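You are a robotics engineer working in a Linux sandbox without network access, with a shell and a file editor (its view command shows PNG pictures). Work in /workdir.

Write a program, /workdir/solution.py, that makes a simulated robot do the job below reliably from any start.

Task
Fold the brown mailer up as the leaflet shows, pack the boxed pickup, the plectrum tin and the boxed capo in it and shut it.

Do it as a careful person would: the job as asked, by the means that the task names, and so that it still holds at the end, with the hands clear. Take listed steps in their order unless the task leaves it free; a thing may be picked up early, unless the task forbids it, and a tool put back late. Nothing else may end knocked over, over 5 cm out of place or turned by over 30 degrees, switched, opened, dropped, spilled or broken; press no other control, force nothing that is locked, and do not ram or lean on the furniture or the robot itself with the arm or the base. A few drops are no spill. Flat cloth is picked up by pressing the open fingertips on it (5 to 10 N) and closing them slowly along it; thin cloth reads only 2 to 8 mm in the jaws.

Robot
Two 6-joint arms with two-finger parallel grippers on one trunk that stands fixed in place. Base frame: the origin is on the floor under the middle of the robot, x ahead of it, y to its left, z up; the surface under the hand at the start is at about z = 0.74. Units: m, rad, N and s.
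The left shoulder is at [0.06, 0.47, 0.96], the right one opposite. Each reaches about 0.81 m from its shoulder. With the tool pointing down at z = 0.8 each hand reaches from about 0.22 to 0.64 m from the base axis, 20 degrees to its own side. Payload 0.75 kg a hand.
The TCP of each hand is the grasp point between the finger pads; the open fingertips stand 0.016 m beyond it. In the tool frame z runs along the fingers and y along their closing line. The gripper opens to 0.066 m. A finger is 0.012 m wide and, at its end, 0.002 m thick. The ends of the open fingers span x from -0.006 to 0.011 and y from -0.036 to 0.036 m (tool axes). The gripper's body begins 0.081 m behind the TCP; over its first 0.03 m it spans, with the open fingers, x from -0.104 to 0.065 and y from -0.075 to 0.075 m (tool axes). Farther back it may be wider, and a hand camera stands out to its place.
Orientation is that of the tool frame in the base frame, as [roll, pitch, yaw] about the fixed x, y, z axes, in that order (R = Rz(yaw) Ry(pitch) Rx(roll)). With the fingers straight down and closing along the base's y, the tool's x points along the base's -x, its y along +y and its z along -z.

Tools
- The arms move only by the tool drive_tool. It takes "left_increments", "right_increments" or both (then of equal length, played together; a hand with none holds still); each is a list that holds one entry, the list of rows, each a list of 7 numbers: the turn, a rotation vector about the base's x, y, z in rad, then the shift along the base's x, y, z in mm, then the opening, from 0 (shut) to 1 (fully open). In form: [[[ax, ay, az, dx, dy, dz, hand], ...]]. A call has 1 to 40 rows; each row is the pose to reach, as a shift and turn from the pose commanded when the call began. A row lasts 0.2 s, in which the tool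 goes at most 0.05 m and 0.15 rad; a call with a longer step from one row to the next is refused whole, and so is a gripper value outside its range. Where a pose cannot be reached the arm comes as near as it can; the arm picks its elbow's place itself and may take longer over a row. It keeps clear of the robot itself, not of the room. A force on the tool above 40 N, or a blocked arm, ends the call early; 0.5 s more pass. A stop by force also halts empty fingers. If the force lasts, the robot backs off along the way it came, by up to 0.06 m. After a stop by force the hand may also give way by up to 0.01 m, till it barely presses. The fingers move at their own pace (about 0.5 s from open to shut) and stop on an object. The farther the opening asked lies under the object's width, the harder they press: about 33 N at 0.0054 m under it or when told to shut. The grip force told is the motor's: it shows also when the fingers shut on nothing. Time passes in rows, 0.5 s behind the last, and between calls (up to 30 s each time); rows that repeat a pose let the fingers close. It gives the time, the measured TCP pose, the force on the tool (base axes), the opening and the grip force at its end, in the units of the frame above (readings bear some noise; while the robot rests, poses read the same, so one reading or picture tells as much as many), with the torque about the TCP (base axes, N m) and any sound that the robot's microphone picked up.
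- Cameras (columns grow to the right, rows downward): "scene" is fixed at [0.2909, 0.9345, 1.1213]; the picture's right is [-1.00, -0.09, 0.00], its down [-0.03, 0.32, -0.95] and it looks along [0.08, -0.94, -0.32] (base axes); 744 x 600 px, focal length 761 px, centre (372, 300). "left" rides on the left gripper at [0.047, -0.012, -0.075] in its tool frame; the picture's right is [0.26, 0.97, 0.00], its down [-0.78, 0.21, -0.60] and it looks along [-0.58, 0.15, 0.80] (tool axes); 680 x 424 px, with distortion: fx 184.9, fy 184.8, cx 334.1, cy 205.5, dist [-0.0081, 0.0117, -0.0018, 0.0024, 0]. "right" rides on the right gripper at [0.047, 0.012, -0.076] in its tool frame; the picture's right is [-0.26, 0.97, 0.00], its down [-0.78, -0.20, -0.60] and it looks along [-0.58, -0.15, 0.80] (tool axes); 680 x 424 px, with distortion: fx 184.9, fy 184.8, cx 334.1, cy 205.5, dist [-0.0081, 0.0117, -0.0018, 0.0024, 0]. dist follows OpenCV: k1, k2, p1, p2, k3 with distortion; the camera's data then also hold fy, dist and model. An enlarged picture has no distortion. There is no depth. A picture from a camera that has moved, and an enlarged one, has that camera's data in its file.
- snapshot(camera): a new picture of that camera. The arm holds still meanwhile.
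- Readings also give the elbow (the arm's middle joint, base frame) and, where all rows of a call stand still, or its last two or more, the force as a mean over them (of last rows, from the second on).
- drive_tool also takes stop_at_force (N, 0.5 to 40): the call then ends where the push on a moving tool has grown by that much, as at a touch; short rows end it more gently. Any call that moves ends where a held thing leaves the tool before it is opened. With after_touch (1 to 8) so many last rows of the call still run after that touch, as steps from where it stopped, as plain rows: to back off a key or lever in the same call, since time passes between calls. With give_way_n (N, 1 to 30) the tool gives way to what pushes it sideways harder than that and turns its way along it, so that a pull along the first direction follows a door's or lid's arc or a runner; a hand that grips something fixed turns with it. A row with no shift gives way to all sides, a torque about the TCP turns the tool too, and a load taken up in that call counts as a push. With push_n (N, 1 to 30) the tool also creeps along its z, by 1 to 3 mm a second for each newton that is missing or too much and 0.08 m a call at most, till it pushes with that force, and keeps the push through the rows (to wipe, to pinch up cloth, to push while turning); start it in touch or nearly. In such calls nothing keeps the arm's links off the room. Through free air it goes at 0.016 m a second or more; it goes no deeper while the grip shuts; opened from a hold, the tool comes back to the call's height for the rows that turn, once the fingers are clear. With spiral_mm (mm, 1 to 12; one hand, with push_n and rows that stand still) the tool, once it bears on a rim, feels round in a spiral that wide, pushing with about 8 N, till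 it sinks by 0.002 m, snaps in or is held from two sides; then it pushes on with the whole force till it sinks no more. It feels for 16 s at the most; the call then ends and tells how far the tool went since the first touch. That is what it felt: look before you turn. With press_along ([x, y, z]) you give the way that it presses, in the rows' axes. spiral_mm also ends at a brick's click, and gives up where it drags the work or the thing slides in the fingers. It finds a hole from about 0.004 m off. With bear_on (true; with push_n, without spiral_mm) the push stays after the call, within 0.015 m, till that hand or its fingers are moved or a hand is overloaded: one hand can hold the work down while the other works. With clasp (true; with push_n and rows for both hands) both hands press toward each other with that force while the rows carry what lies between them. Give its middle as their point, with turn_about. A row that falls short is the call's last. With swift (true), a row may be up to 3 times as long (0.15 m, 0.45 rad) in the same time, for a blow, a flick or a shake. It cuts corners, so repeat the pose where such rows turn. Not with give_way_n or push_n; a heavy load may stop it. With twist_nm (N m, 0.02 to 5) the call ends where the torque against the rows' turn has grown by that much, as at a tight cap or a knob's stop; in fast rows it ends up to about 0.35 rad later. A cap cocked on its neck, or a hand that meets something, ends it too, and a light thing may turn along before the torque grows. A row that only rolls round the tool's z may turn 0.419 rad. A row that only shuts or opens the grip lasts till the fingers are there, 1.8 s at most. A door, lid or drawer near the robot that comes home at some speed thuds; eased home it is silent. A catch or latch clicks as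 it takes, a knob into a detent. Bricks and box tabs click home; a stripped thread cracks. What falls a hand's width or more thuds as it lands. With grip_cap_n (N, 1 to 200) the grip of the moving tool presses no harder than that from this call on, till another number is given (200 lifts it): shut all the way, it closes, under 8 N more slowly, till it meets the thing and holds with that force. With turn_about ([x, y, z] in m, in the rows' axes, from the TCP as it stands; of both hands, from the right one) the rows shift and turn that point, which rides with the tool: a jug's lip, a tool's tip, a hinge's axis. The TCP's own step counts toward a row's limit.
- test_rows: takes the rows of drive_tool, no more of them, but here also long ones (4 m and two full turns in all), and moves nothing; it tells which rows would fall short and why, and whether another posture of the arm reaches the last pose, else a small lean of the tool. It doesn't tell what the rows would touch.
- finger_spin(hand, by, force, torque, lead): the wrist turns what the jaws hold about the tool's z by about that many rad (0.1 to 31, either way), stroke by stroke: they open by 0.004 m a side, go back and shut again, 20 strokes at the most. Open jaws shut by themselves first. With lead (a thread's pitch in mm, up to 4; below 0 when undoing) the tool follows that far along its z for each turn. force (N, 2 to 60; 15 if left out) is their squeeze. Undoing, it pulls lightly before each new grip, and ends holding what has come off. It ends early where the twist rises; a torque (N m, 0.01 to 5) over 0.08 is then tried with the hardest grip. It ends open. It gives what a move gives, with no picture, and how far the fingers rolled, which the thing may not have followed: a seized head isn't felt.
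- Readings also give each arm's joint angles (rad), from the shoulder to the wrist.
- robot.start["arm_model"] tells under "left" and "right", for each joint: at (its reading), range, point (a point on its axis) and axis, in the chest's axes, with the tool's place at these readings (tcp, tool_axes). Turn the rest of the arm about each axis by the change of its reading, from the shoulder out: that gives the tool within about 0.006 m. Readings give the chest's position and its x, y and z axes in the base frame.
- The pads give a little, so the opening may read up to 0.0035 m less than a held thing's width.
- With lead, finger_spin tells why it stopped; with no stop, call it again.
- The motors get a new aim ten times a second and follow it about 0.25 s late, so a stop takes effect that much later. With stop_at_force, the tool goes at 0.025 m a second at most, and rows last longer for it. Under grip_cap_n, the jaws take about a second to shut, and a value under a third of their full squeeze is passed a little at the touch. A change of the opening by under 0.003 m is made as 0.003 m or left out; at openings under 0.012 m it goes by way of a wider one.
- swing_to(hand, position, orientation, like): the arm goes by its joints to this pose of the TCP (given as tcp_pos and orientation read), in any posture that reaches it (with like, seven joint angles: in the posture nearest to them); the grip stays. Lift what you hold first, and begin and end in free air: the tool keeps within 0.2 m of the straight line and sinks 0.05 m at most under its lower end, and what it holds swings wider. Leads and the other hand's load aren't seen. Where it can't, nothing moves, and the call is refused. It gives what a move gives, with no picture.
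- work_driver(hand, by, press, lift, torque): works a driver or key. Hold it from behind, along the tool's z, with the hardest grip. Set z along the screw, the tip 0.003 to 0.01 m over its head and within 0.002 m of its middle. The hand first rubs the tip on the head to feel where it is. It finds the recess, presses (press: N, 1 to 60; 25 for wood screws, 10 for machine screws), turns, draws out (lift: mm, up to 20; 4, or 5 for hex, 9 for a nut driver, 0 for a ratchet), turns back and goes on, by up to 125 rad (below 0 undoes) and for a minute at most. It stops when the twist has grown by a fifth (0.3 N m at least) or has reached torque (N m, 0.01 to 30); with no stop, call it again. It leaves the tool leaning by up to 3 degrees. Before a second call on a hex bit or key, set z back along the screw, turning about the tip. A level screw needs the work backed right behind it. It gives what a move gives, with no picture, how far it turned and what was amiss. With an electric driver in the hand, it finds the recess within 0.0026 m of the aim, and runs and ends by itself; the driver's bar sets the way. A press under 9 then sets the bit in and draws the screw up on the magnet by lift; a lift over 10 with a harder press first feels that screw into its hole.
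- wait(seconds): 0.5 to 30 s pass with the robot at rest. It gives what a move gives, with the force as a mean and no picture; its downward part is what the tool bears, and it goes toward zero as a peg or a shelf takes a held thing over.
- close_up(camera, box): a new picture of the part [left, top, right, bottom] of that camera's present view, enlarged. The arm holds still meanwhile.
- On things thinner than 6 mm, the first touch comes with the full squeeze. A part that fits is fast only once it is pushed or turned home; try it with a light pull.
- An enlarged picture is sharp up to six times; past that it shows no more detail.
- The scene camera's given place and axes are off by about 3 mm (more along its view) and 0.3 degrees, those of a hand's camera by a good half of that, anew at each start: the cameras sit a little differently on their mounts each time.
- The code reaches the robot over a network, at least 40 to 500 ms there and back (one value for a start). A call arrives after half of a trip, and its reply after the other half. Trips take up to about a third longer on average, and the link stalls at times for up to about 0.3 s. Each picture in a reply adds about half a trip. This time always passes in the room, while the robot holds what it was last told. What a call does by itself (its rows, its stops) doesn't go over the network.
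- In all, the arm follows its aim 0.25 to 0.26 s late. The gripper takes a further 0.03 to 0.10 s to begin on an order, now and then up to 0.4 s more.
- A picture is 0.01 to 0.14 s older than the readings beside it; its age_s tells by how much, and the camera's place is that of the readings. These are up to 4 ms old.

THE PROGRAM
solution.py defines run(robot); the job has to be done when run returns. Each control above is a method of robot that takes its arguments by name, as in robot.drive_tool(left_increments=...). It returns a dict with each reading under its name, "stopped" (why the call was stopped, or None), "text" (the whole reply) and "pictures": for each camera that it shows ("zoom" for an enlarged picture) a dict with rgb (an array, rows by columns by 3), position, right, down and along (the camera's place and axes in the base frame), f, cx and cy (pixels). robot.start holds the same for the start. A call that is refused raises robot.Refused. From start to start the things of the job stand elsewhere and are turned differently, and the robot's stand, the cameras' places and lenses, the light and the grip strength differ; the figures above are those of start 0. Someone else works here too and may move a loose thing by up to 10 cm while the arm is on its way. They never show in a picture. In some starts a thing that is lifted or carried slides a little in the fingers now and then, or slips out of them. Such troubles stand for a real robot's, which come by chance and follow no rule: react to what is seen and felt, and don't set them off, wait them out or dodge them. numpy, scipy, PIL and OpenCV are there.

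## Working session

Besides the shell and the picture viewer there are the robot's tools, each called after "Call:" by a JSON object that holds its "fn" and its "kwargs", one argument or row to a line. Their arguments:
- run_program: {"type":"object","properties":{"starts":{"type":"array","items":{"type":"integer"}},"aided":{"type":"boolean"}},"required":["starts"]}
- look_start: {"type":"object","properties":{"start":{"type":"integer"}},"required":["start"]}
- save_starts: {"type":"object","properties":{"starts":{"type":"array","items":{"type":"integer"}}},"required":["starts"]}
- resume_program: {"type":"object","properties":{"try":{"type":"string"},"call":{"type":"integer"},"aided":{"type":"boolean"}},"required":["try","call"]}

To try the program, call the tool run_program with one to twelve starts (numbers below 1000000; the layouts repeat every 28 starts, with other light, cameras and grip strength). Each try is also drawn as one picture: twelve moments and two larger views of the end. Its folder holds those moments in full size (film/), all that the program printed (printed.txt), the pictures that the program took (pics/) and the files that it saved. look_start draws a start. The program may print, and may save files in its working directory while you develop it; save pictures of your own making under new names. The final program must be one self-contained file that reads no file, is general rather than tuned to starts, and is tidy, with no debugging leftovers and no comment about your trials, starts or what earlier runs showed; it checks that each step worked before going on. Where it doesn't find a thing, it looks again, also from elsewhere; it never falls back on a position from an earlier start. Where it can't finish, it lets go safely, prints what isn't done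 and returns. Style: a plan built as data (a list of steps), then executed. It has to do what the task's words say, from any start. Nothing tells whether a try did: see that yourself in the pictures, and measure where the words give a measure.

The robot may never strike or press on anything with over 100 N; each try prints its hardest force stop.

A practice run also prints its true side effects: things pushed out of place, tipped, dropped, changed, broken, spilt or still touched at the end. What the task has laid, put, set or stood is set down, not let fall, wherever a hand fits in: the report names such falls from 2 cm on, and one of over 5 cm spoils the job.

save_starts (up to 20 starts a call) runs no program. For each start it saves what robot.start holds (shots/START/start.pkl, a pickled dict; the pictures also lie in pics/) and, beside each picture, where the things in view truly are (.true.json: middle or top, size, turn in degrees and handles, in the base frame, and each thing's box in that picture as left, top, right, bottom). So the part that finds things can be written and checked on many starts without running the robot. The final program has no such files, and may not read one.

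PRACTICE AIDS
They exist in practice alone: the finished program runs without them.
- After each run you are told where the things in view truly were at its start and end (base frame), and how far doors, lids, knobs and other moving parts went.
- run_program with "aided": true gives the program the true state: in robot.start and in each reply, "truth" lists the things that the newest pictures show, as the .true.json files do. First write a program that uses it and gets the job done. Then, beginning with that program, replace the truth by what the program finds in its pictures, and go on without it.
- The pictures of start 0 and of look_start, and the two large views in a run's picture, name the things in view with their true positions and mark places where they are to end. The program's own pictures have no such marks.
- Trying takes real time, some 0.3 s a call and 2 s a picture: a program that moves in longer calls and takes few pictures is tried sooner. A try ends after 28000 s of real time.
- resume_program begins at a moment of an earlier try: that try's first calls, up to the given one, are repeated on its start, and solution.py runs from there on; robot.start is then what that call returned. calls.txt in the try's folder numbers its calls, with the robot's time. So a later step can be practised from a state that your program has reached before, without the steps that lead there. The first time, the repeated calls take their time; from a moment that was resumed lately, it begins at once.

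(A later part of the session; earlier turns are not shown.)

```bash
cd /workdir; cat src/b_model.py src/d_room.py src/f_job.py
```

```text
# ------------------------------------------------------------------ the mailer

CARD = 2.6
Panel = namedtuple("Panel", "parent pivot axis outline")


def make_panels():
    """The die-cut blank: each panel's outline and crease, as it lies flat."""
    def mirrored(points):
        return [(u, -v) for u, v in reversed(points)]

    def whole(half):
        return half + mirrored(half)

    panels = {
        "base": (None, (0, 0), (0, 0), whole([(61.5, 98.2), (-61.5, 98.2)])),
        "front": ("base", (-61.5, 0), (0, 1),
                  whole([(-61.5, 94.8), (-132.2, 94.8), (-132.2, 10.5), (-123, 5)])),
        "back": ("base", (61.5, 0), (0, -1), whole([(132.4, 94.8), (61.5, 94.8)])),
        "lid": ("back", (132.4, 0), (0, -1), whole([(252, 86.8), (132.4, 86.8)])),
        "tuck": ("lid", (252, 0), (0, -1),
                 whole([(315.9, 60), (313, 71), (305, 79), (294, 81.8), (252, 81.8)])),
    }
    ear = [(65, 94.8), (130, 94.8), (128.2, 126), (114.9, 151.2), (67, 151.2), (65, 147)]
    wing = [(135, 86.8), (245, 86.8), (223.2, 147.7), (185.4, 147.7), (170, 138.5), (157, 127.5),
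            (143, 111), (137, 98)]
    for side, s in SIDES.items():
        for name, parent, crease, outline in (
                ("front ear", "front", 94.8, [(-u, v) for u, v in reversed(ear)]),
                ("back ear", "back", 94.8, ear),
                ("wing", "lid", 86.8, wing),
                ("outer", "base", 98.2, [(-63, 98.2), (63, 98.2), (63, 169.4), (-63, 169.4)]),
                ("top", side + " outer", 169.4,
                 [(-59, 169.4), (59, 169.4), (59, 176.3), (-59, 176.3)]),
                ("inner", side + " top", 176.3,
                 [(-59, 176.3), (59, 176.3), (55.7, 243.3), (-55.7, 243.3)])):
            panels[f"{side} {name}"] = (parent, (0, s * crease), (s, 0),
                                        outline if s > 0 else mirrored(outline))
    return {name: Panel(parent, vec(*pivot, 0), vec(*axis, 0), np.array(outline, float))
            for name, (parent, pivot, axis, outline) in panels.items()}


PANELS = make_panels()
NAMES = list(PANELS)
CREASES = NAMES[1:]


class Mailer(dict):
    """The mailer's place on the table (x, y, yaw) and the angle of each crease."""

    def but(self, changes):
        return Mailer({**self, **changes})

    @property
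    def rot(self):
        return rot_z(np.radians(self["yaw"]))

    def point(self, *uvw):
        return vec(self["x"], self["y"], TABLE) + self.rot @ vec(*uvw)

    def local(self, pos):
        return (pos - self.point(0, 0, 0)) @ self.rot

    def frames(self):
        """For each panel, the rotation and shift that carry its flat outline to where it is."""
        frames = {"base": (self.rot, self.point(0, 0, CARD / 2))}
        for name in CREASES:
            panel = PANELS[name]
            rot, pos = frames[panel.parent]
            turned = rot @ rot_exp(panel.axis * np.radians(self[name]))
            frames[name] = (turned, pos + (rot - turned) @ panel.pivot)
        return (np.array([frames[name][0] for name in NAMES]),
                np.array([frames[name][1] for name in NAMES]))

    def on(self, name, u, v, height=0.0):
        """Where the point (u, v) of the flat blank is now, taken as part of a panel."""
        rots, shifts = self.frames()
        return rots[NAMES.index(name)] @ vec(u, v, height) + shifts[NAMES.index(name)]


def flat_mailer(x, y, yaw):
    return Mailer(dict.fromkeys(CREASES, 0.0), x=x, y=y, yaw=yaw)
# ------------------------------------------------------------------ keeping clear

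PARKED = vec(0, -0.3, 1.3, 0, 1.9, 0)
Block = namedtuple("Block", "rot centre half")
FURNITURE = [Block(np.eye(3), vec(400, 0, TABLE - 100), vec(900, 1200, 100)),
             Block(np.eye(3), vec(-20, 0, 633), vec(200, 1200, 200)),
             Block(rot_y(0.35), vec(780, 120, 830), vec(90, 420, 190))]

# Balls (x, y, z, radius; tool axes) that enclose the gripper's body and one finger when shut.
BODY_BALLS = np.array([(0, y, -90, 25) for y in (-60, -20, 20, 60)]
                      + [(48, 0, -84, 24), (-45, 0, -110, 24), (-89, 0, -117, 36),
                         (-8, 0, -130, 36), (-4, 0, -185, 42)], float)
FINGER_BALLS = np.array([(3, 1, 11, 5), (2, 4, 0, 8), (-4, 8, -14, 9), (7, 8, -14, 8),
                         (-10, 12, -32, 11), (8, 12, -32, 11), (-14, 16, -52, 14),
                         (13, 16, -52, 14), (-1, 16, -70, 17)], float)
PANEL_LOW = np.array([(*panel.outline.min(axis=0), -CARD / 2) for panel in PANELS.values()])
PANEL_HIGH = np.array([(*panel.outline.max(axis=0), CARD / 2) for panel in PANELS.values()])


def balls(arm, q, gap):
    """Rows (x, y, z, radius) of balls around the fingers (first), the hand and the arm."""
    pos, rot, _, points = arm.chain(q + arm.offset)
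    finger = FINGER_BALLS + vec(0, gap / 2, 0, 0)
    hand = np.concatenate([finger, finger * vec(1, -1, 1, 1), BODY_BALLS])
    t = np.linspace(0, 1, 6)[:, None]
    links = [points[3] + t * (points[2] - points[3]), points[2] + t * (points[1] - points[2])]
    return np.column_stack([np.concatenate([pos + hand[:, :3] @ rot.T] + links),
                            np.concatenate([hand[:, 3], np.full(12, 42.0)])])


def stack(blocks):
    return Block(*map(np.array, zip(*blocks)))


def from_blocks(spheres, blocks):
    """For each ball, its distance from the nearest of some stacked blocks."""
    local = np.abs((spheres[None, :, :3] - blocks.centre[:, None]) @ blocks.rot)
    return (np.linalg.norm(np.maximum(local - blocks.half[:, None], 0), axis=2).min(axis=0)
            - spheres[:, 3])


def from_balls(spheres, others):
    return (cdist(spheres[:, :3], others[:, :3]) - others[:, 3]).min(axis=1) - spheres[:, 3] - 10


def panel_blocks(mailer):
    rots, shifts = mailer.frames()
    centres = carry((rots, shifts), np.arange(len(NAMES)), (PANEL_LOW + PANEL_HIGH) / 2)
    return list(map(Block, rots, centres, (PANEL_HIGH - PANEL_LOW) / 2))


class Room:
    """What one arm has to keep clear of: blocks, and the other arm where it stands."""

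    def __init__(self, arm, other, blocks):
        self.arm, self.blocks = arm, stack(blocks)
        self.other = balls(other, other.goal, other.way.gap)

    def clearance(self, q, gap):
        spheres = balls(self.arm, q, gap)
        return min(from_blocks(spheres, self.blocks).min(), from_balls(spheres, self.other).min())

    def passable(self, a, b, gap, margin):
        """Whether the straight way from one posture to another keeps a margin all along."""
        length, t = np.abs(b - a) @ vec(650, 650, 520, 240, 240, 110) + 1, 0.0
        ends = [min(self.clearance(q, gap) - 2, margin) for q in (a, b)]
        while t < 1:
            needed = min(margin, ends[0] + t * length / 8, ends[1] + (1 - t) * length / 8)
            spare = self.clearance(a + t * (b - a), gap) - needed
            if spare < 0:
                return False
            t += max(spare, 12) / length
        return True

    def route(self, start, goal, gap, margin=22):
        """Postures that lead from one posture to another."""
        if start[4] * goal[4] < 0:
            near, far = (vec(goal[0] / 3, *PARKED[1:3], 0, 0.4 * np.sign(q[4]), goal[5] / 2)
                         for q in (start, goal))
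            return self.route(start, near, gap) + [far] + self.route(far, goal, gap)
        if self.passable(start, goal, gap, margin):
            return [goal]
        random, trees = np.random.default_rng(0), ([[start]], [[goal]])
        for attempt in range(1500):
            grown, facing = trees[attempt % 2], trees[1 - attempt % 2]
            branch = grown[random.integers(len(grown)) if random.random() < 0.5 else 0]
            pull = random.random() * 0.7
            q = (branch[-1] * (1 - pull) + facing[0][0] * pull
                 + random.normal(vec(0, -0.5, -0.2, 0, 0, 0), 1) * random.uniform(0.08, 0.4))
            q = np.clip(q, *self.arm.limits)
            if (q[4] * np.sign(goal[4]) < 0.25 or self.clearance(q, gap) < margin + 5
                    or not self.passable(branch[-1], q, gap, margin)):
                continue
            grown.append(branch + [q])
            for other in sorted(facing, key=lambda path: np.abs(path[-1] - q).sum())[:2]:
                if self.passable(q, other[-1], gap, margin):
                    path = grown[-1] + other[::-1]
                    return (path[::-1] if attempt % 2 else path)[1:]
        raise Failed(f"no free way for the {self.arm.name} arm")
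# ------------------------------------------------------------------ moving and looking

PLACE = {"x": 30.0, "y": 30.0, "yaw": 10.0}


class Job:
    """The robot, and what it knows of the things on the table."""

    def __init__(self, robot):
        self.robot, self.rig = robot, Rig(robot)
        self.arms = self.rig.arms
        self.cameras = {name: View(robot.start["pictures"][name], arm)
                        for name, arm in self.arms.items()}
        self.random = np.random.default_rng(1)
        self.mailer = None
        self.things = {}

    def room(self, name):
        blocks = FURNITURE + list(self.things.values())
        if self.mailer:
            blocks += panel_blocks(self.mailer)
        return Room(self.arms[name], self.arms[OTHER[name]], blocks)

    def travel(self, name, q, gap=JAWS, rest=2):
        arm = self.arms[name]
        route = self.room(name).route(arm.goal, q, max(gap, arm.way.gap))
        arm.bias = np.zeros(6)
        self.rig.play({name: arm.jointwise(route, gap)}, rest)

    def park(self, name):
        if np.abs(self.arms[name].goal - PARKED).max() > 0.01:
            self.travel(name, PARKED, rest=0)

    def snap(self, name):
        return View(self.robot.snapshot(camera=name)["pictures"][name], self.arms[name])

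    def view_from(self, name, q):
        self.travel(name, q, rest=3)
        return self.snap(name)

    def viewpoints(self, name, target, distances, scatter, count):
        """Free postures in which a hand's camera faces a target."""
        arm, room, found = self.arms[name], self.room(name), []
        for _ in range(count * 25):
            azimuth, closing = self.random.uniform(0, 360, 2)
            rot = attitude(azimuth, self.random.uniform(0, 50), closing)
            eye = (target + self.random.normal(0, scatter, 3) * vec(1, 1, 0)
                   - rot[:, 2] * self.random.uniform(*distances))
            q = arm.solve(Way(eye + rot @ (TIP - self.cameras[name].mount[0]), rot))
            if (q is not None and q[4] > 0.4 and abs(q[3]) < 1.7 and abs(q[5]) < 2.8
                    and q[2] > 0.5 and room.clearance(q, JAWS) > 40):
                found.append(q)
                if len(found) == count:
                    break
        return found

    def overview(self, name, x, y):
        side = SIDES[name]
        return self.view_from(name, self.arms[name].solve(
            Way(vec(x, y, 990), attitude(90 * side, 20, 90))))


def park_both(job):
    for name in SIDES:
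        job.rig.swing(name, PARKED)


def survey(job):
    """Find the flat blank, and learn from views of it where both hands truly are."""
    views = [job.overview("left", 300, 200)]
    score, job.mailer = find_blank(views)
    if score < 0.45:
        raise Failed("the mailer is not in view")
    arms = list(job.arms.values())
    job.mailer = fit(views, job.mailer, PLACE, (24, 18, 14, 10, 7, 5), arms)
    for name, side in SIDES.items():
        options = [q for q in job.viewpoints(name, job.mailer.point(40, 40 * side - 20, 0),
                                             (180, 280), 50, 90)
                   if job.cameras[name].imagined(q).edges(job.mailer)[3].sum() > 170]
        taken = [max(options, key=lambda q: job.arms[name].tip(q)[0][2])]
        while len(taken) < 8:
            taken.append(max(options, key=lambda q: min(
                np.linalg.norm((q - other) * vec(2, 2, 2, 1.3, 1.3, 0.6)) for other in taken)))
        while taken:
            q = taken.pop(0)
            views.append(job.view_from(name, q))
            job.arms[name].camera_shift = camera_shift([v for v in views if v.arm.name == name])
            job.mailer = fit(views, job.mailer, PLACE, (24, 16, 10, 6, 4, 3), arms)
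            taken.sort(key=lambda other: np.abs(other - q).max())
        job.park(name)
    for arm in arms:
        arm.way = Way(*arm.tip(arm.goal), JAWS)
    good, total = agreement(views, job.mailer)
    if good < 0.75 * total:
        raise Failed("the views of the blank do not agree")
```

```bash
cd /workdir; cat src/g_stroke.py src/h_fold.py dev/x.py dev/hook.py dev/build.sh
```

```text
# ------------------------------------------------------------------ strokes

# One moment of a stroke: the hand's way point, and the mailer as it should then be.
Moment = namedtuple("Moment", "way mailer")
HALF_ROLL = np.diag([-1.0, -1.0, 1.0])
STIFF = 335  # nearer than this to its shoulder, an arm is too stiff to press gently


def at(mailer, place, rot, gap=0.0, finger=0, force=(0, 0, 0)):
    """A moment with the fingertips, or that of one finger, at a place; all in the mailer's axes."""
    rot = mailer.rot @ rot
    pos = mailer.point(*place) - rot[:, 1] * finger * gap / 2
    return Moment(Way(pos, rot, gap, mailer.rot @ vec(*force)), mailer)


def about_u(angle):
    return rot_x(np.radians(angle))


def about_v(angle):
    return rot_y(np.radians(angle))


def about_w(angle):
    return rot_z(np.radians(angle))


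Choice = namedtuple("Choice", "score name stroke start swept")


def rate(job, name, stroke, bent, others):
    """A stroke with the room (mm) that an arm has all along it, or None if there is none."""
    arm, postures = job.arms[name], []
    for moment in stroke:
        q = arm.solve(moment.way, bent)
        if q is None or (postures and np.abs(q - postures[-1]).max() > 1.3):
            return None
        postures.append(q)
    postures = np.array(postures)
    worst = 120 * min((postures - arm.limits[0]).min(), (arm.limits[1] - postures).min(),
                      (postures[:, 2].min() - arm.crook - 0.13) * 0.6,
                      (np.abs(postures[:, 4]).min() - 0.2) * 0.6)
    around, swept = stack(FURNITURE[1:] + list(job.things.values())), []
    for q, (way, mailer) in zip(postures, stroke):
        spheres = balls(arm, q, way.gap)
        below = stack(FURNITURE[:1] + panel_blocks(mailer))
        worst = min(worst, from_blocks(spheres, around).min() + 5, from_balls(spheres, others).min(),
                    from_blocks(spheres[2 * len(FINGER_BALLS):], below).min() + 5)
        if worst < 0:
            return None
        swept.append(spheres)
    return Choice(worst, name, stroke, postures[0], np.concatenate(swept))


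def choices(job, name, strokes, others=None, ample=15, dislike=0.3):
    """The strokes that an arm has room for, best first; earlier ones are preferred."""
    other = job.arms[OTHER[name]]
    others = balls(other, other.goal, other.way.gap) if others is None else others
    found = []
    for rank, stroke in enumerate(strokes):
        rolled = [Moment(way._replace(rot=way.rot @ HALF_ROLL), mailer) for way, mailer in stroke]
        for option, bent in itertools.product((stroke, rolled), (1, -1)):
            choice = rate(job, name, option, bent, others)
            if choice:
                twist = abs(choice.start[5]) / 3 + max(abs(choice.start[3]) - 2, 0) + 1 - bent
                found.append(choice._replace(score=min(choice.score, ample) - dislike * rank - twist))
        if found and max(choice.score for choice in found) > ample - dislike * rank - 1:
            break
    return sorted(found, key=lambda choice: -choice.score)


def best_choice(job, name, strokes):
    for choice in choices(job, name, strokes):
        return choice
    raise Failed(f"no room for the {name} hand")


def get_ready(job, choice):
    job.travel(choice.name, choice.start, choice.stroke[0].way.gap)
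    job.rig.trim(choice.name)


def carry_on(job, name, moments, speed=50, **options):
    """Follow moments of a stroke; if the other hand holds the mailer, it braces against them."""
    other = job.arms[OTHER[name]]
    stations = {name: job.arms[name].cartesian([moment.way for moment in moments], speed, 35)}
    if other.way.force[2] < 0:
        yielding = rot_z(other.goal[0])[:, 1]
        stations[other.name] = [
            (other.goal, other.way._replace(
                force=UP * other.way.force[2] - 0.75 * yielding * (yielding @ way.force)))
            for _, way in stations[name]]
    job.rig.play(stations, **options)
    job.mailer = moments[-1].mailer


def perform(job, name, strokes, speed=50):
    choice = best_choice(job, name, strokes)
    get_ready(job, choice)
    carry_on(job, name, choice.stroke[1:], speed)


def holds(mailer, name, places, press, later):
    """Ways to press the mailer down at one of some places, while it takes some later shapes."""
    shoulder = vec(60, 470 * SIDES[name], 0)
    for (u, v), lean, turn, across in itertools.product(
            places, (30, 42, 15, 52), (0, -25, 25, -50, 50), (1, 0)):
        back = shoulder - mailer.point(u, v, 0)
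        azimuth = np.degrees(np.arctan2(back[1], back[0])) - mailer["yaw"] + turn
        rot = attitude(azimuth, lean, azimuth + 90 * across)
        level = CARD + 5 * sind(lean) * across
        moments = [at(mailer, (u, v, level + height), rot, 24.0 * across, force=(0, 0, -force))
                   for height, force in ((25, 0), (0, 0), (0, press))]
        yield moments + [Moment(moments[-1].way, shape) for shape in later]


# A job for two hands: one makes one of some strokes, the other presses at one of some places.
Task = namedtuple("Task", "name strokes places press")


def team_up(job, tasks):
    """The best stroke of some tasks, with a hold for the other hand."""
    best = (-np.inf, None, None)
    for rank, (name, strokes, places, press) in enumerate(tasks):
        parked = balls(job.arms[OTHER[name]], PARKED, JAWS)
        for work in choices(job, name, strokes, parked)[:4]:
            shapes = [moment.mailer for moment in work.stroke[::-2]]
            options = holds(job.mailer, OTHER[name], places, press, shapes)
            for hold in choices(job, OTHER[name], options, work.swept, 7, 0.03)[:1]:
                best = max(best, (min(work.score, hold.score + 5) - rank, work, hold),
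                           key=lambda entry: entry[0])
            if best[0] > 6:
                return best[1:]
    if best[1] is None:
        raise Failed("no room for both hands")
    return best[1:]


def take_hold(job, hold):
    get_ready(job, hold)
    carry_on(job, hold.name, hold.stroke[1:3])
    job.arms[hold.name].sliding *= 0.3


def let_go(job, name, rise=30):
    """Ease off, and draw the hand back along its fingers."""
    way = job.arms[name].way._replace(force=np.zeros(3))
    job.rig.follow(name, [way, way._replace(pos=way.pos - way.rot[:, 2] * rise)], rest=0)


def drags(name, paths, gap, closings, press):
    """Ways to press on a thing and draw it along; a path lists points with the mailer's shapes."""
    shoulder = vec(60, 470 * SIDES[name], 0)
    for path, lean, closing in itertools.product(paths, (20, 8, 32, 45), closings):
        points = np.array([point for point, _ in path])
        back = shoulder - points.mean(axis=0)
        azimuth = np.degrees(np.arctan2(back[1], back[0]))
        rot = attitude(azimuth, lean, azimuth + 90 if closing is None else closing)
        rise = UP * (5 * abs(rot[2, 0]) - 1)
        pull = unit(points[-1] - points[0] + UP * 1e-6) * 0.3 * press - UP * press
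        (first, before), (last, after) = path[0], path[-1]
        yield ([Moment(Way(first + rise + UP * 35, rot, gap), before),
                Moment(Way(first + rise, rot, gap), before),
                Moment(Way(first + rise, rot, gap, -UP * press), before)]
               + [Moment(Way(point + rise, rot, gap, pull), shape) for point, shape in path]
               + [Moment(Way(last + rise, rot, gap), after),
                  Moment(Way(last + rise + UP * 35, rot, gap), after)])


def in_step(job, strokes, speed):
    """Both hands follow their strokes, passing each moment together."""
    stations = {name: [] for name in strokes}
    for moments in zip(*strokes.values()):
        ends = {name: stations[name][-1] if stations[name] else None for name in strokes}
        count = max(len(job.arms[name].cartesian([moment.way], speed, 35, ends[name]))
                    for name, moment in zip(strokes, moments))
        for name, moment in zip(strokes, moments):
            stations[name] += job.arms[name].cartesian([moment.way], speed, 35, ends[name], count)
    job.rig.play(stations)
    job.mailer = moments[0].mailer


def slide_mailer(job, x, y, yaw):
    """Press on the mailer with both hands and slide it to another place."""
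    m = job.mailer
    shapes = [m.but({key: m[key] + t * (goal - m[key]) for key, goal in zip(PLACE, (x, y, yaw))})
              for t in np.linspace(0, 1, 5)]
    strokes, others = {}, balls(job.arms["left"], PARKED, JAWS)
    for name, places in (("right", (-135, -205, -60)), ("left", (135, 60, 205, 0))):
        paths = [[(shape.point(0, v, CARD), shape) for shape in shapes] for v in places
                 if min(job.arms[name].radius(shape.point(0, v, 0)) for shape in shapes) > STIFF]
        for choice in choices(job, name, drags(name, paths, 0.0, [None], 6), others)[:1]:
            get_ready(job, choice)
            strokes[name] = choice.stroke[1:]
            others = choice.swept[:3 * len(choice.swept) // len(choice.stroke)]
    if not strokes:
        raise Failed("no room to slide the mailer")
    in_step(job, strokes, 45)


def slide_board(job, x, y):
    """Press on the board between the goods and slide it to another place."""
    rot, centre, half = job.things["board"]
    step = vec(x, y, centre[2]) - centre
    paths = [[(centre + rot @ vec(across, along, half[2]) + t * step, job.mailer) for t in (0, 1)]
             for along, across in ((39, 0), (-39, 0), (0, 48), (0, -48), (20, 45), (-20, -45))]
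    heading = np.degrees(np.arctan2(rot[1, 1], rot[0, 1]))
    perform(job, "right", drags("right", paths, 0.0, [heading], 8))
    job.things = {name: block._replace(centre=block.centre + step)
                  for name, block in job.things.items()}
# ------------------------------------------------------------------ folding

def grip(mailer, panel, u, v, heading, gap=0.0, force=(0, 0, 0), back=0.0):
    """A moment with the jaws about a panel; the hand lies towards a heading on the flat blank."""
    axes = mailer.frames()[0][NAMES.index(panel)]
    z = -axes @ vec(cosd(heading), sind(heading), 0)
    rot = np.stack([np.cross(axes[:, 2], z), axes[:, 2], z], axis=1)
    return Moment(Way(mailer.on(panel, u, v) - z * back, rot, gap, mailer.rot @ vec(*force)), mailer)


def ear_lift(m, wall, side, lean):
    """A fingertip pushes on the edge of an ear that lies flat, and takes it up by friction."""
    s, ear = SIDES[side], f"{side} {wall} ear"
    u = 82 if wall == "back" else -82

    def moment(angle, outside, rise, push, press=0.0):
        turn = about_w(90 * s)
        rot = turn @ about_v(6 - 0.3 * angle) @ attitude(90, lean * s, 0)
        radial, onward = vec(cosd(angle), 0, sind(angle)), vec(-sind(angle), 0, cosd(angle))
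        place = 56.4 * radial + vec(outside, 0, rise + 5 * sind(abs(lean)))
        force = onward * min(angle / 11, 1.3) * (push > 0) - radial * push - UP * press
        return at(m.but({ear: angle}), vec(u, 94.8 * s, 0) + turn @ place, rot, 56.0, 1, turn @ force)

    engage = [moment(0, 5, 25, 0), moment(0, 5, 6, 0), moment(0, 5, 0, 0, 3), moment(0, -1, 0, 8, 3),
              moment(0, -1, 0, 8)]
    lift = [moment(angle, -1 - angle / 15, 0, 8) for angle in (5, 12, 24, 36, 48)]
    return engage + lift + [moment(34, -3, 0, 5), moment(22, -2, 0, 0), moment(22, 9, 0, 0),
                            moment(22, 9, 20, 0)]


def wall_by_ear(m, wall, side, slant, peak, unbend=-15):
    """Pinch a raised ear, and by it fold its wall far over."""
    s, ear, out = SIDES[side], f"{side} {wall} ear", 1 if wall == "back" else -1
    heading = np.degrees(np.arctan2(s * cosd(slant), out * sind(slant)))

    def moment(angle, bent, gap=0.0, back=0.0):
        lifting = np.interp(angle, (0, 15, 30, 50), (0, 4, 2.5, 0))
        force = lifting * vec(-out * sind(angle), 0, cosd(angle)) - UP * np.clip(angle / 20 - 2.5, 0, 4)
        return grip(m.but({wall: angle, ear: bent}), ear, 102 * out, 122 * s, heading, gap, force, back)

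    start = m[wall]
    held = moment(start, 45).way
    under = m.on(ear, 102 * out, 122 * s) - UP * 6 + held.rot[:, 1] * 15
    outward = -unit(held.rot[:, 2] * vec(1, 1, 0))
    approach = [Moment(Way(under + outward * away + UP * rise, held.rot, 30.0), m)
                for away, rise in ((42, 25), (42, 3), (0, 0))]
    angles = (start, start + 15, 32, 48, 64, 80, 96, 112, 128, peak)
    bends = (45, 45, 38, 28, 12, 0, unbend, -4, -4, -4)
    rest = 0.6 * peak
    return (approach + [moment(angle, bent) for angle, bent in zip(angles, bends)]
            + [moment(angle, 0) for angle in np.linspace(peak, rest, 4)[1:]]
            + [moment(rest, 0, 30), moment(rest, 0, 30, 50)])
RESUME = ('011_start2',39)
def things(job):
    for k,n in (('order board','board'),('boxed pickup','pickup'),('plectrum tin','tin'),('boxed capo','capo')):
        t=job.robot.items.get(k)
        if t: job.things[n]=Block(rot_z(np.radians(t['yaw'])),np.array(t['centre'])*1000,np.array(t['size'])*500)
def wall_tasks(m,wall):
    out=1 if wall=='back' else -1; m2=m.but({'left %s ear'%wall:22})
    return [Task('left',[ear_lift(m,wall,'left',l)+wall_by_ear(m2,wall,'left',45,142)[:7] for l in (0,10,-10)],[(45*out,v) for v in (10,-15,-40)],15)]
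def experiment(job):
    sync(job); things(job); print({k:b.centre for k,b in job.things.items()})
    slide_board(job,540,-300); job.park('right'); zoom(job,'board',size=900); things(job); print({k:(b.centre,np.degrees(np.arctan2(b.rot[1,0],b.rot[0,0])).round()) for k,b in job.things.items()})
    cp(job,'board')
    slide_mailer(job,310,90,0); job.park('left'); job.park('right'); zoom(job,'slid',size=600); sync(job); cp(job,'slid')
import pickle, os, time, traceback
np.set_printoptions(precision=1, suppress=True, linewidth=200)
SHORT = {"front wall": "front", "back wall": "back", "lid": "lid", "tuck flap": "tuck"}
for _s in SIDES:
    SHORT.update({_s + " inner wall": _s + " inner", _s + " wall top": _s + " top", _s + " outer wall": _s + " outer",
                  _s + " front ear": _s + " front ear", _s + " back ear": _s + " back ear", _s + " lid wing": _s + " wing"})
def abbr(k): return ''.join(w[0] for w in k.split()).upper() if ' ' in k else k
def mstr(m): return ' '.join('%s=%.0f' % (abbr(k), v) for k, v in m.items() if abs(v) >= 1.5)
class Proxy:
    def __init__(s, robot, n=0):
        s.r = robot; s.n = n; s.start = robot.start; s.Refused = robot.Refused; s.true = {}; s.items = {}; s.fresh = set(); s.t = 0; s.note(robot.start)
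    def note(s, r):
        s.t = r.get('time_s', s.t)
        for t in r.get('truth') or []:
            n = t['name']
            if n == 'brown mailer':
                s.true.update(x=t['centre'][0] * 1000, y=t['centre'][1] * 1000, yaw=(t['yaw'] + 270) % 360 - 180, z=t['centre'][2] * 1000 - 741, tilt=t['tilt']); s.fresh |= {'x', 'y', 'yaw', 'z', 'tilt'}
            elif 'now' in t:
                k = SHORT.get(n[13:], n); s.true[k] = t['now']; s.fresh.add(k)
            else: s.items[n] = t
    def __getattr__(s, k):
        f = getattr(s.r, k)
        def g(**kw):
            s.n += 1; r = f(**kw); s.fresh = set(); s.note(r)
            if r.get('stopped'): print('  STOP', s.n, r['stopped'])
            for w in ('click', 'thud', 'crack', 'sound', 'heard'):
                if w in r['text']:
                    print('  SOUND', s.n, [l for l in r['text'].split('\n') if w in l], {a: b for a, b in r.items() if 'sound' in a or 'hear' in a}); break
            return r
        return g
def cp(job, label):
    d = dict(arms={n: {k: (tuple(v) if k == 'way' else v) for k, v in a.__dict__.items()} for n, a in job.arms.items()},
             mailer=job.mailer and dict(job.mailer), things={k: tuple(v) for k, v in job.things.items()}, true=job.robot.true, items=job.robot.items, pics=job.pics0,
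             extra={k: v for k, v in job.__dict__.items() if k not in ('robot', 'rig', 'arms', 'cameras', 'mailer', 'things', 'pics0')})
    pickle.dump(d, open('cp_%d.pkl' % job.robot.n, 'wb')); print('== CP', job.robot.n, label, 't=%.0f' % job.robot.t)
def begin(robot):
    if not RESUME:
        job = Job(Proxy(robot)); job.pics0 = {k: v for k, v in robot.start.items() if k != 'truth'}; return job
    d = pickle.load(open('/workdir/runs/%s/cp_%d.pkl' % RESUME, 'rb'))
    p = Proxy(robot, RESUME[1]); p.start = d['pics']; p.true = d['true']; p.items = d['items']; job = Job(p); job.pics0 = d['pics']
    for n, a in job.arms.items(): a.__dict__.update(d['arms'][n]); a.way = Way(*a.way)
    job.mailer = d['mailer'] and Mailer(d['mailer']); job.things = {k: Block(*v) for k, v in d['things'].items()}; job.__dict__.update(d['extra'])
    return job
def zoom(job, tag='', uvw=(0, 0, 50), size=420, adopt=False):
    p = job.pics0['pictures']['scene']; d = job.mailer.point(*uvw) / 1000 - p['position']; z = d @ p['along']
    x = p['f'] * (d @ p['right']) / z + p['cx']; y = p['f'] * (d @ p['down']) / z + p['cy']; h = min(size / 2000 * p['f'] / z, 299)
    x = np.clip(x, h * 1.24, 744 - h * 1.24); y = np.clip(y, h, 600 - h)
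    job.robot.close_up(camera='scene', box=[int(x - h * 1.24), int(y - h), int(x + h * 1.24), int(y + h)])
    print(' ', job.robot.n, tag, 'T:', mstr({k: v for k, v in job.robot.true.items() if k in job.robot.fresh}))
    if adopt: adopt_truth(job)
def adopt_truth(job):
    job.mailer = job.mailer.but({k: v for k, v in job.robot.true.items() if k in job.mailer and k not in PLACE})
def tips(job, name):
    a = job.arms[name]; p, r = a.tip(); M = job.mailer
    print('   ', name, 'tip', M.local(p), 'aim', M.local(a.way.pos), 'gap %.1f' % a.gap, 'F', np.array(job.rig.reply[name + '_contact_force']) @ M.rot)
def run(robot):
    job = begin(robot)
    try: experiment(job)
    except Exception: print(traceback.format_exc()[-900:])
    if HIDE: print(' ' * 1800)
HIDE = False
def W(job, uvw, az, lean, closing=None, gap=0., force=(0, 0, 0), finger=0):
    M = job.mailer; R = M.rot @ attitude(az, lean, az if closing is None else closing)
    low = -np.sign(R[2, 1]) if finger else 0
    return Way(M.point(*uvw) - R[:, 1] * low * finger * gap / 2, R, gap, M.rot @ vec(*force))
def goto(job, name, way):
    q = job.arms[name].solve(way)
    if q is None: raise Failed('unreach %s' % job.mailer.local(way.pos))
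    job.travel(name, q, way.gap); job.rig.trim(name)
def ftip(job, name):
    a = job.arms[name]; p, r = a.tip(); M = job.mailer; low = -np.sign(r[2, 1])
    print('   ', name, 'finger', M.local(p + r[:, 1] * low * a.gap / 2), 'err', (p - a.way.pos) @ M.rot, 'gap %.1f' % a.gap, 'F', np.array(job.rig.reply[name + '_contact_force']) @ M.rot)
def hz(job, name, tag='', box=(200, 90, 470, 260)):
    job.robot.close_up(camera=name, box=list(box))
    print(' ', job.robot.n, tag, 'T:', mstr({k: v for k, v in job.robot.true.items() if k in job.robot.fresh}))
def sync(job):
    "adopt truth incl. place, keeping the calibration's own offset"
    t = job.robot.true
    if not hasattr(job, 'gauge'): job.gauge = {k: job.mailer[k] - t[k] for k in PLACE}
    adopt_truth(job); job.mailer = job.mailer.but({k: t[k] + job.gauge[k] for k in PLACE})
def watch(job, name, moments, speed=50, cam=None, every=1):
    for i in range(0, len(moments), every):
        carry_on(job, name, moments[i:i + every], speed)
        a = job.arms[name]; print('    err', (a.tip()[0] - a.way.pos) @ job.mailer.rot, 'gap %.0f' % a.gap, end='')
        if cam == 'scene': zoom(job, '%d' % (i + every - 1))
        else:
            job.robot.snapshot(camera=cam or name); print(' ', job.robot.n, i + every - 1, 'T:', mstr({k: v for k, v in job.robot.true.items() if k in job.robot.fresh}))
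def explain(job, name, stroke, bent=1, rolls=(0,1)):
    arm, other = job.arms[name], job.arms[OTHER[name]]
    for roll in [(np.eye(3), HALF_ROLL)[i] for i in rolls]:
        print(' roll')
        for way, mailer in stroke:
            q = arm.solve(way._replace(rot=way.rot @ roll), bent)
            if q is None: print('   unreach', mailer.local(way.pos)); continue
            sp = balls(arm, q, way.gap); a = from_blocks(sp, stack(FURNITURE[1:] + list(job.things.values()))); b = from_blocks(sp, stack(FURNITURE[:1] + panel_blocks(mailer)))
            print('  ', mailer.local(way.pos).round(), np.round(q, 2).tolist(), 'around %.0f #%d card %.0f #%d' % (a.min(), a.argmin(), b[18:].min(), b[18:].argmin() + 18))
def offline(run, call):
    global RESUME
    RESUME = (run, call)
    class R: start = {}; Refused = Exception
    return begin(R)
def desc(job, c):
    w, m = c.stroke[min(2, len(c.stroke) - 1)]; z = -w.rot[:, 2] @ m.rot; y = w.rot[:, 1] @ m.rot; x = w.rot[:, 0] @ m.rot
    return '%s %.0f at %s lean %.0f az %.0f close %.0f cam %s q345 %s' % (c.name, c.score, m.local(w.pos).round(), np.degrees(np.arccos(z[2])), np.degrees(np.arctan2(z[1], z[0])), np.degrees(np.arctan2(y[1], y[0])), x.round(1), c.start[3:].round(1))
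def T(job,*keys): return ' '.join('%s=%.1f'%(abbr(k),job.robot.true[k]) for k in keys)
def do(job, tasks, speed=40, every=None, cam='scene', split=None, keep=False):
    work,hold=team_up(job,tasks); print(desc(job,work),'|',desc(job,hold))
    take_hold(job,hold); get_ready(job,work)
    if every: watch(job,work.name,work.stroke[1:],speed,cam,every)
    else: carry_on(job,work.name,work.stroke[1:],speed)
    zoom(job,'after'); sync(job)
    job.park(work.name); let_go(job,hold.name); job.park(hold.name); zoom(job,'free'); sync(job)
#!/bin/sh
# build.sh [experiment files...] : concatenate src + extras into solution.py
cd /workdir
python3 - "$@" <<'P'
import sys,glob
parts=[open(f).read().rstrip('\n') for f in sorted(glob.glob('src/*.py'))+sys.argv[1:]]
s='\n\n\n'.join(p.lstrip('\n') for p in parts)+'\n'
open('solution.py','w').write(s); open('dev/sol.py','w').write(s)
compile(s,'solution.py','exec')
P
```

```bash
cd /workdir; cat src/c_vision.py; cat dev/x_ear2.py
```

```text
# ------------------------------------------------------------------ seeing the mailer

# What the open fingers hide in the left hand's picture; the right one's is its mirror image.
FINGER_OUTLINES = (
    [(-20, 105), (80, 130), (281, 131), (277, 170), (172, 350), (136, 371), (95, 430), (-20, 430)],
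    [(396, 163), (546, 232), (700, 252), (700, 430), (458, 430), (419, 366), (381, 190)])


def chart_blank():
    """A map of the flat blank in millimetres, and samples along all its edges and creases."""
    chart, samples = np.full((480, 520), -1, np.int16), []
    for index, panel in enumerate(PANELS.values()):
        cv2.fillPoly(chart, [np.int32((panel.outline + CHART_ORIGIN)[:, ::-1].round())], index)
        for a, b in zip(panel.outline, np.roll(panel.outline, -1, axis=0)):
            count, along = int(np.linalg.norm(b - a) / 4), unit(b - a)
            samples += [(index, *(a + (b - a) * (k + 0.5) / count), 0, along[1], -along[0], 0)
                        for k in range(count)]
    samples = np.array(samples)
    return chart, samples[:, 0].astype(int), samples[:, 1:4], samples[:, 4:]


CHART_ORIGIN = vec(150, 260)
CHART, EDGE_PANELS, EDGE_POINTS, EDGE_OUTWARD = chart_blank()


def dots(a, b):
    return np.sum(a * b, axis=-1)


def units(v):
    return v / (np.linalg.norm(v, axis=-1, keepdims=True) + 1e-9)


def carry(frames, panels, points):
    return np.einsum("nij,nj->ni", frames[0][panels], points) + frames[1][panels]


def cast(frames, eye, rays):
    """For each ray, the first panel that it meets (or -1), and after how many of its lengths."""
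    origins = np.einsum("pji,pj->pi", frames[0], eye - frames[1])[:, None]
    rays = rays @ frames[0]
    reach = -origins[..., 2] / np.where(np.abs(rays[..., 2]) < 1e-9, 1e-9, rays[..., 2])
    cells = origins[..., :2] + reach[..., None] * rays[..., :2] + CHART_ORIGIN + 0.5
    cells = np.clip(cells, 0, np.array(CHART.shape) - 1).astype(int)
    hit = (CHART[cells[..., 0], cells[..., 1]] == np.arange(len(NAMES))[:, None]) & (reach > 0)
    reach = np.where(hit, reach, np.inf)
    return np.where(hit.any(axis=0), reach.argmin(axis=0), -1), reach.min(axis=0)


class View:
    """A picture from a hand's camera."""

    def __init__(self, picture, arm):
        self.arm, self.joints = arm, arm.joints
        pos, rot = arm.chain(arm.joints)[:2]
        axes = np.stack([picture[key] for key in ("right", "down", "along")], axis=1)
        self.mount = ((np.array(picture["position"]) * 1000 - pos) @ rot, rot.T @ axes)
        self.focus = vec(picture["f"], picture["fy"])
        self.centre = vec(picture["cx"], picture["cy"]) - 0.5
        self.lens = picture["dist"]
        self.rgb = cv2.GaussianBlur(picture["rgb"].astype(np.float32), (0, 0), 0.8)
        self.light = self.rgb.sum(axis=2) + 10
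        self.tint = (self.rgb[..., 0] - self.rgb[..., 2]) / self.light
        free = np.pad(np.ones((self.light.shape[0] - 4, self.light.shape[1] - 4), np.float32), 2)
        for outline in map(np.array, FINGER_OUTLINES):
            if arm.name == "right":
                outline[:, 0] = 668 - outline[:, 0]
            cv2.fillPoly(free, [np.int32(outline)], 0)
        self.free, self.usable = free, free * (self.light > 85)

    def imagined(self, q):
        """The same camera with the arm in another posture."""
        view = copy.copy(self)
        view.joints, view.usable = q, self.free
        return view

    def pose(self):
        pos, rot = self.arm.chain(self.joints + self.arm.offset)[:2]
        return pos + rot @ (self.mount[0] + self.arm.camera_shift), rot @ self.mount[1]

    def project(self, points):
        eye, axes = self.pose()
        local = (points - eye) @ axes
        flat = np.clip(local[..., :2] / np.maximum(local[..., 2:], 1e-3), -3, 3)
        x, y, r2 = flat[..., 0], flat[..., 1], dots(flat, flat)
        k1, k2, p1, p2, k3 = self.lens
        gain = 1 + r2 * (k1 + r2 * (k2 + r2 * k3)) + 2 * (p1 * y + p2 * x)
        return (flat * gain[..., None] + r2[..., None] * vec(p2, p1)) * self.focus + self.centre

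    def sample(self, image, pixels):
        """Values of one of this view's images at an array (rows, columns, 2) of pixels."""
        return cv2.remap(image, pixels.astype(np.float32), None, cv2.INTER_LINEAR)

    def edges(self, mailer):
        """Edges of the mailer that this view should show, and which of them are its outline."""
        frames, eye = mailer.frames(), self.pose()[0]
        sight = carry(frames, EDGE_PANELS, EDGE_POINTS) - eye
        seen = self.sample(self.usable, self.project(eye + sight)[None])[0] > 0.99
        seen[0] |= not seen.any()
        panels, points, sight = EDGE_PANELS[seen], EDGE_POINTS[seen], sight[seen]
        normal = frames[0][panels, :, 2]
        outward = np.einsum("nij,nj->ni", frames[0][panels], EDGE_OUTWARD[seen])
        along = np.cross(normal, outward)
        across = units(np.cross(along, sight))
        across *= np.sign(dots(across, outward))[:, None]
        facing = -np.sign(dots(sight, normal))
        points[:, 2] = facing * CARD / 2 * (facing * dots(normal, across) > 0)
        distance = np.linalg.norm(sight, axis=1)
        (own, reach), (near, _), (far, far_reach) = (
            cast(frames, eye, sight + across * (distance * pixels / self.focus[0])[:, None])
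            for pixels in (-1.5, 2.5, 6))
        shown = (own == panels) | ((own < 0) & (np.abs(dots(units(sight), normal)) < 0.3))
        outline = (near < 0) & (far < 0)
        contrast = (far >= 0) & (near >= 0) & (
            (np.abs(dots(frames[0][far, :, 2], normal)) < 0.85) | ((far_reach - 1) * distance > 25))
        keep = shown & (outline | contrast)
        pixels = self.project(eye + sight[keep])
        tangent = units(self.project(eye + (sight + along)[keep]) - pixels)
        normals = tangent[:, ::-1] * vec(1, -1)
        normals *= np.sign(dots(self.project(eye + (sight + across)[keep]) - pixels, normals))[:, None]
        return panels[keep], points[keep], normals, outline[keep]

    def matches(self, mailer, radius):
        """For each such edge, the strongest one in the picture within radius pixels of it."""
        panels, points, normals, outline = self.edges(mailer)
        if not len(panels):
            return Matches(panels, points, normals, normals, np.zeros(0), np.zeros(0), outline)
        pixels = self.project(carry(mailer.frames(), panels, points))
        steps = np.arange(-radius - 1.5, radius + 1.6, 0.5)
        lines = pixels[:, None] + normals[:, None] * steps[:, None]
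        tint, light, usable = (self.sample(image, lines)
                               for image in (self.tint, self.light, self.usable))
        strength = np.where(outline[:, None], (tint[:, :-6] - tint[:, 6:]) / 0.05,
                            np.abs(np.log((light[:, :-6] + 1) / (light[:, 6:] + 1))) / 0.1)
        strength *= (usable[:, :-6] > 0.99) & (usable[:, 6:] > 0.99) & (tint[:, :-6] > 0.12)
        best = (np.sqrt(np.maximum(strength, 0)) * (1 - 0.3 * (steps[3:-3] / radius) ** 2)).argmax(1)
        miss = steps[3:-3][best]
        found = (strength[np.arange(len(best)), best] > 1) & (np.abs(miss) < radius)
        return Matches(panels, points, normals, pixels + normals * miss[:, None], miss,
                       found * np.where(outline, 1.0, 0.6), outline)


OFFSET_SPREAD = [0.02, 0.015, 0.02, 0.05, 0.03, 0.03]
Matches = namedtuple("Matches", "panels points normals targets miss weights outline")


def fit(views, mailer, spreads, radii=(14, 10, 7, 5, 3, 3), arms=()):
    """Move the named values of the mailer, and the arms' calibration, till its edges fit."""
    def apply(x):
        for arm, offset in zip(arms, x[len(spreads):].reshape(-1, 6)):
            arm.offset = offset
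        return mailer.but(dict(zip(spreads, x)))

    def misses(x):
        frames = apply(x).frames()
        return np.concatenate([dots(view.project(carry(frames, m.panels, m.points)) - m.targets,
                                    m.normals) for view, m in zip(views, matches)])

    expected = np.concatenate([[mailer[key] for key in spreads], np.zeros(6 * len(arms))])
    scale = np.concatenate([list(spreads.values())] + [OFFSET_SPREAD] * len(arms))
    x = np.concatenate([expected[:len(spreads)]] + [arm.offset for arm in arms])
    for radius in radii:
        matches = [view.matches(apply(x), radius) for view in views]
        trust = np.concatenate([m.weights for m in matches])
        miss = misses(x)
        slopes = np.stack([(misses(x + step) - miss) * 1e3 for step in np.diag(scale) / 1e3], axis=1)
        width, step = max(radius / 5, 0.7), np.zeros(len(x))
        for _ in range(8):
            weights = trust / (width ** 2 + (miss + slopes @ step) ** 2) / 8
            step = -np.linalg.solve(slopes.T * weights @ slopes + np.eye(len(x)),
                                    slopes.T @ (weights * miss) + (x - expected) / scale)
        x = x + step * scale
    return apply(x)


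def agreement(views, mailer, names=NAMES, within=2.0):
    """How many outline samples of some panels lie on an edge, and how many are in view."""
    good = total = 0
    for view in views:
        m = view.matches(mailer, 4)
        chosen = m.outline & np.isin(m.panels, [NAMES.index(name) for name in names])
        good += np.sum(chosen & (m.weights > 0) & (np.abs(m.miss) <= within))
        total += np.sum(chosen)
    return good, total


TABLE_GRID = np.stack(np.meshgrid(np.arange(-100, 900, 4.0), np.arange(-400, 760, 4.0), [TABLE],
                                  indexing="ij"), axis=-1)[:, :, 0]


def find_blank(views):
    """The place of the flat blank on the table, roughly, and the share of it that was seen."""
    on_table = (TABLE_GRID[..., 0] > 185) & (TABLE_GRID[..., 0] < 700)
    evidence = np.zeros(on_table.shape, np.float32)
    for view in views:
        pixels = view.project(TABLE_GRID)
        tint = view.sample(view.tint, pixels)
        usable = on_table & (view.sample(view.usable, pixels) > 0.99)
        plain = tint[usable & (tint > 0) & (tint < 0.32)]
        if len(plain) > 200:
            split = cv2.threshold(np.uint8(plain * 750), 0, 1, cv2.THRESH_OTSU)[0] / 750
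            evidence += usable * np.clip((tint - np.clip(split, 0.1, 0.21)) / 0.04, -1, 1)
    evidence, best = np.clip(evidence, -1, 1), (0.0, None)
    cells = np.stack(np.mgrid[-85:86, -85:86], axis=-1) * 4.0
    for yaw in range(-180, 180, 4):
        local = cells @ rot_z(np.radians(yaw))[:2, :2] + CHART_ORIGIN
        shape = cv2.remap(np.float32(CHART >= 0), np.float32(local[..., ::-1]), None,
                          cv2.INTER_NEAREST)
        pattern = 2 * shape - cv2.dilate(shape, np.ones((15, 15), np.uint8))
        scores = cv2.filter2D(evidence, -1, pattern, borderType=cv2.BORDER_CONSTANT) / shape.sum()
        cell = np.unravel_index(scores.argmax(), scores.shape)
        if scores[cell] > best[0]:
            best = (scores[cell], flat_mailer(*TABLE_GRID[cell][:2], float(yaw)))
    return best


def camera_shift(views):
    """How far a camera sits from its nominal place on the hand, told by the fingertips in view."""
    view = views[-1]
    light = np.percentile([other.light for other in views], 75, axis=0).astype(np.float32)
    pos, rot = view.arm.chain(view.joints + view.arm.offset)[:2]
    corners = np.array([(12.2, 37.5, 2), (8.8, 33, 16), (-1.2, 33, 16), (-4, 33, 2)])
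    points, ahead, inside = [], [], []
    for mirror in (vec(1, 1, 1), vec(1, -1, 1)):
        for a, b in zip(corners * mirror, corners[1:] * mirror):
            for t in np.linspace(0.2, 0.8, 8):
                points.append(a + t * (b - a))
                ahead.append(points[-1] + unit(b - a))
                inside.append(vec(4, 35, 2) * mirror)

    def project(local, shift):
        return view.project(pos + (local + shift) @ rot.T)

    shift = np.zeros(3)
    for radius in (12, 8, 4, 3, 3):
        pixels = project(np.array(points), shift)
        normals = units(project(np.array(ahead), shift) - pixels)[:, ::-1] * vec(1, -1)
        normals *= np.sign(dots(pixels - project(np.array(inside), shift), normals))[:, None]
        steps = np.linspace(-radius, radius, 61)
        profile = view.sample(light, pixels[:, None] + normals[:, None] * steps[:, None])
        dark, bright = profile.min(axis=1, keepdims=True), profile.max(axis=1, keepdims=True)
        level = np.clip((profile - dark) / (bright - dark + 1) * 2 - 0.5, 0, 1)
        miss = radius * (1 - 2 * level.mean(axis=1))
        weights = (bright[:, 0] > 1.6 * dark[:, 0]) * 1.0
        slopes = np.stack([dots(project(np.array(points), shift + step) - pixels, normals)
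                           for step in np.eye(3)], axis=1)
        shift = shift + np.linalg.solve(slopes.T * weights @ slopes + np.eye(3) * 0.3,
                                        slopes.T @ (weights * miss))
    return view.arm.camera_shift - shift
RESUME = None
def frame(crease,point):
    p=PANELS[crease]; out=np.cross(p.axis,-UP); d=vec(*point,0)-p.pivot; r=d@out
    return vec(*point,0)-out*r, about_w(np.degrees(np.arctan2(out[1],out[0]))), r
def lift3(m,crease,point,lean,end,push,need):
    o,F,r=frame(crease,point); low=5*sind(abs(lean))
    def mo(a,spare,rise,push,press=0.):
        rot=about_v(16-0.6*a)@attitude(90,lean,0); radial,onward=vec(cosd(a),0,sind(a)),vec(-sind(a),0,cosd(a))
        f=onward*np.clip(a/18,0,1)*need*(push>0)-radial*push-UP*press
        return at(m.but({crease:a}),o+F@(vec(spare,0,low+rise)+r*radial),F@rot,44.,1,F@f)
    return [mo(0,7,25,0),mo(0,7,0,0),mo(0,7,0,0,3),mo(0,0,0,2,3),mo(0,0,0,push,3)]+[mo(a,0,0,push) for a in np.linspace(0,end,4)[1:]]+[mo(end-14,0,0,push*.6),mo(end-26,0,0,0),mo(end-26,7,0,0),mo(end-26,7,22,0)]
def over3(m,crease,point,lean,start,end,back,need):
    o,F,r=frame(crease,point)
    def mo(a,spare=0,rise=0,load=1):
        t=np.interp(a,(20,90,170),(14,18,5)); rot=about_v(t)@attitude(90,lean,0); depth=min(14,r*sind(start)-2)
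        radial,n=vec(cosd(a),0,sind(a)),vec(-sind(a),0,cosd(a))
        place=r*radial+vec(1.3*sind(a),0,0)-depth*vec(sind(t),0,cosd(t)) if a<90-t else UP*1.3+(r-depth)*radial-1.5*n
        place=place+UP*rise+(vec(spare,0,0) if a<60 else -n*spare)
        return at(m.but({crease:a}),o+F@place,F@rot,36.,1,F@n*load*need*np.clip((a-start)/18,0,1+a/300))
    return ([mo(start,8,30),mo(start,8)]+[mo(a) for a in np.linspace(start,end,int((end-start)/12)+2)],
        [mo(a,load=l) for a,l in zip(np.linspace(end,back,6)[1:],(.8,.6,.3,0,0))]+[mo(back,8,load=0),mo(back,8,35,load=0)])
def open3(m,crease,point,start,end):
    o,F,r=frame(crease,point)
    def mo(a,spare=0,rise=0):
        rot=about_v(np.interp(a,(20,100),(0,-35)))@attitude(90,0,0); radial,n=vec(cosd(a),0,sind(a)),vec(-sind(a),0,cosd(a))
        return at(m.but({crease:a}),o+F@(UP*(1.3+rise)+42*radial+(3+spare)*n),F@rot,0.,0,-F@n*np.clip((start-a)/50,0,2))
    return [mo(start,12,35),mo(start,12)]+[mo(a) for a in np.linspace(start,end,6)],[mo(a) for a in np.linspace(end,start,5)[1:]]+[mo(start,12),mo(start,12,35)]
C,P,N='left front ear',(-92,151.2),'left'
def tasks(m): return [Task(N,[lift3(m,C,P,l,42,8,1.6)+sum(over3(m,C,P,l,12,175,60,1.7),[]) for l in (0,10,-10,20,-20)],[(-85,-30),(-85,-60)],15)]
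def experiment(job):
    park_both(job); survey(job); sync(job); cp(job,'surveyed')
    m=job.mailer
    work,hold=team_up(job,tasks(m))
    def show(tag): job.robot.snapshot(camera=N); print('%s %.0f%s;'%(tag,job.robot.true[C],'' if C in job.robot.fresh else '?'),end=' '); sync(job)
    take_hold(job,hold); begin_stroke(job,N,work.stroke); carry_on(job,N,work.stroke[1:8],40); show('lift'); carry_on(job,N,work.stroke[8:12],40)
    show('rel')
    if job.mailer[C]<6: return
    for peak,wait in ((90,0),(180,0),(180,30),(180,90)):
        m=job.mailer; s=m[C]
        go,back=over3(m,C,P,0,s,peak,max(s-5,0.35*peak),1.7)
        st=best_stroke(job,N,[sum(over3(m,C,P,l,s,peak,max(s-5,0.35*peak),1.7),[]) for l in (0,10,-10,20,-20)]); begin_stroke(job,N,st)
        carry_on(job,N,st[1:len(go)],60); show('peak')
        for _ in range(wait//30): job.robot.wait(seconds=30)
        carry_on(job,N,st[len(go):],60); show('rest')
    print()
    for end in (70,40,0):
        m=job.mailer; go,back=open3(m,C,P,m[C],end)
        st=best_stroke(job,N,[go+back]); begin_stroke(job,N,st)
        carry_on(job,N,st[1:len(go)],60); show('open'); carry_on(job,N,st[len(go):],60); show('rest')
HIDE=True
```

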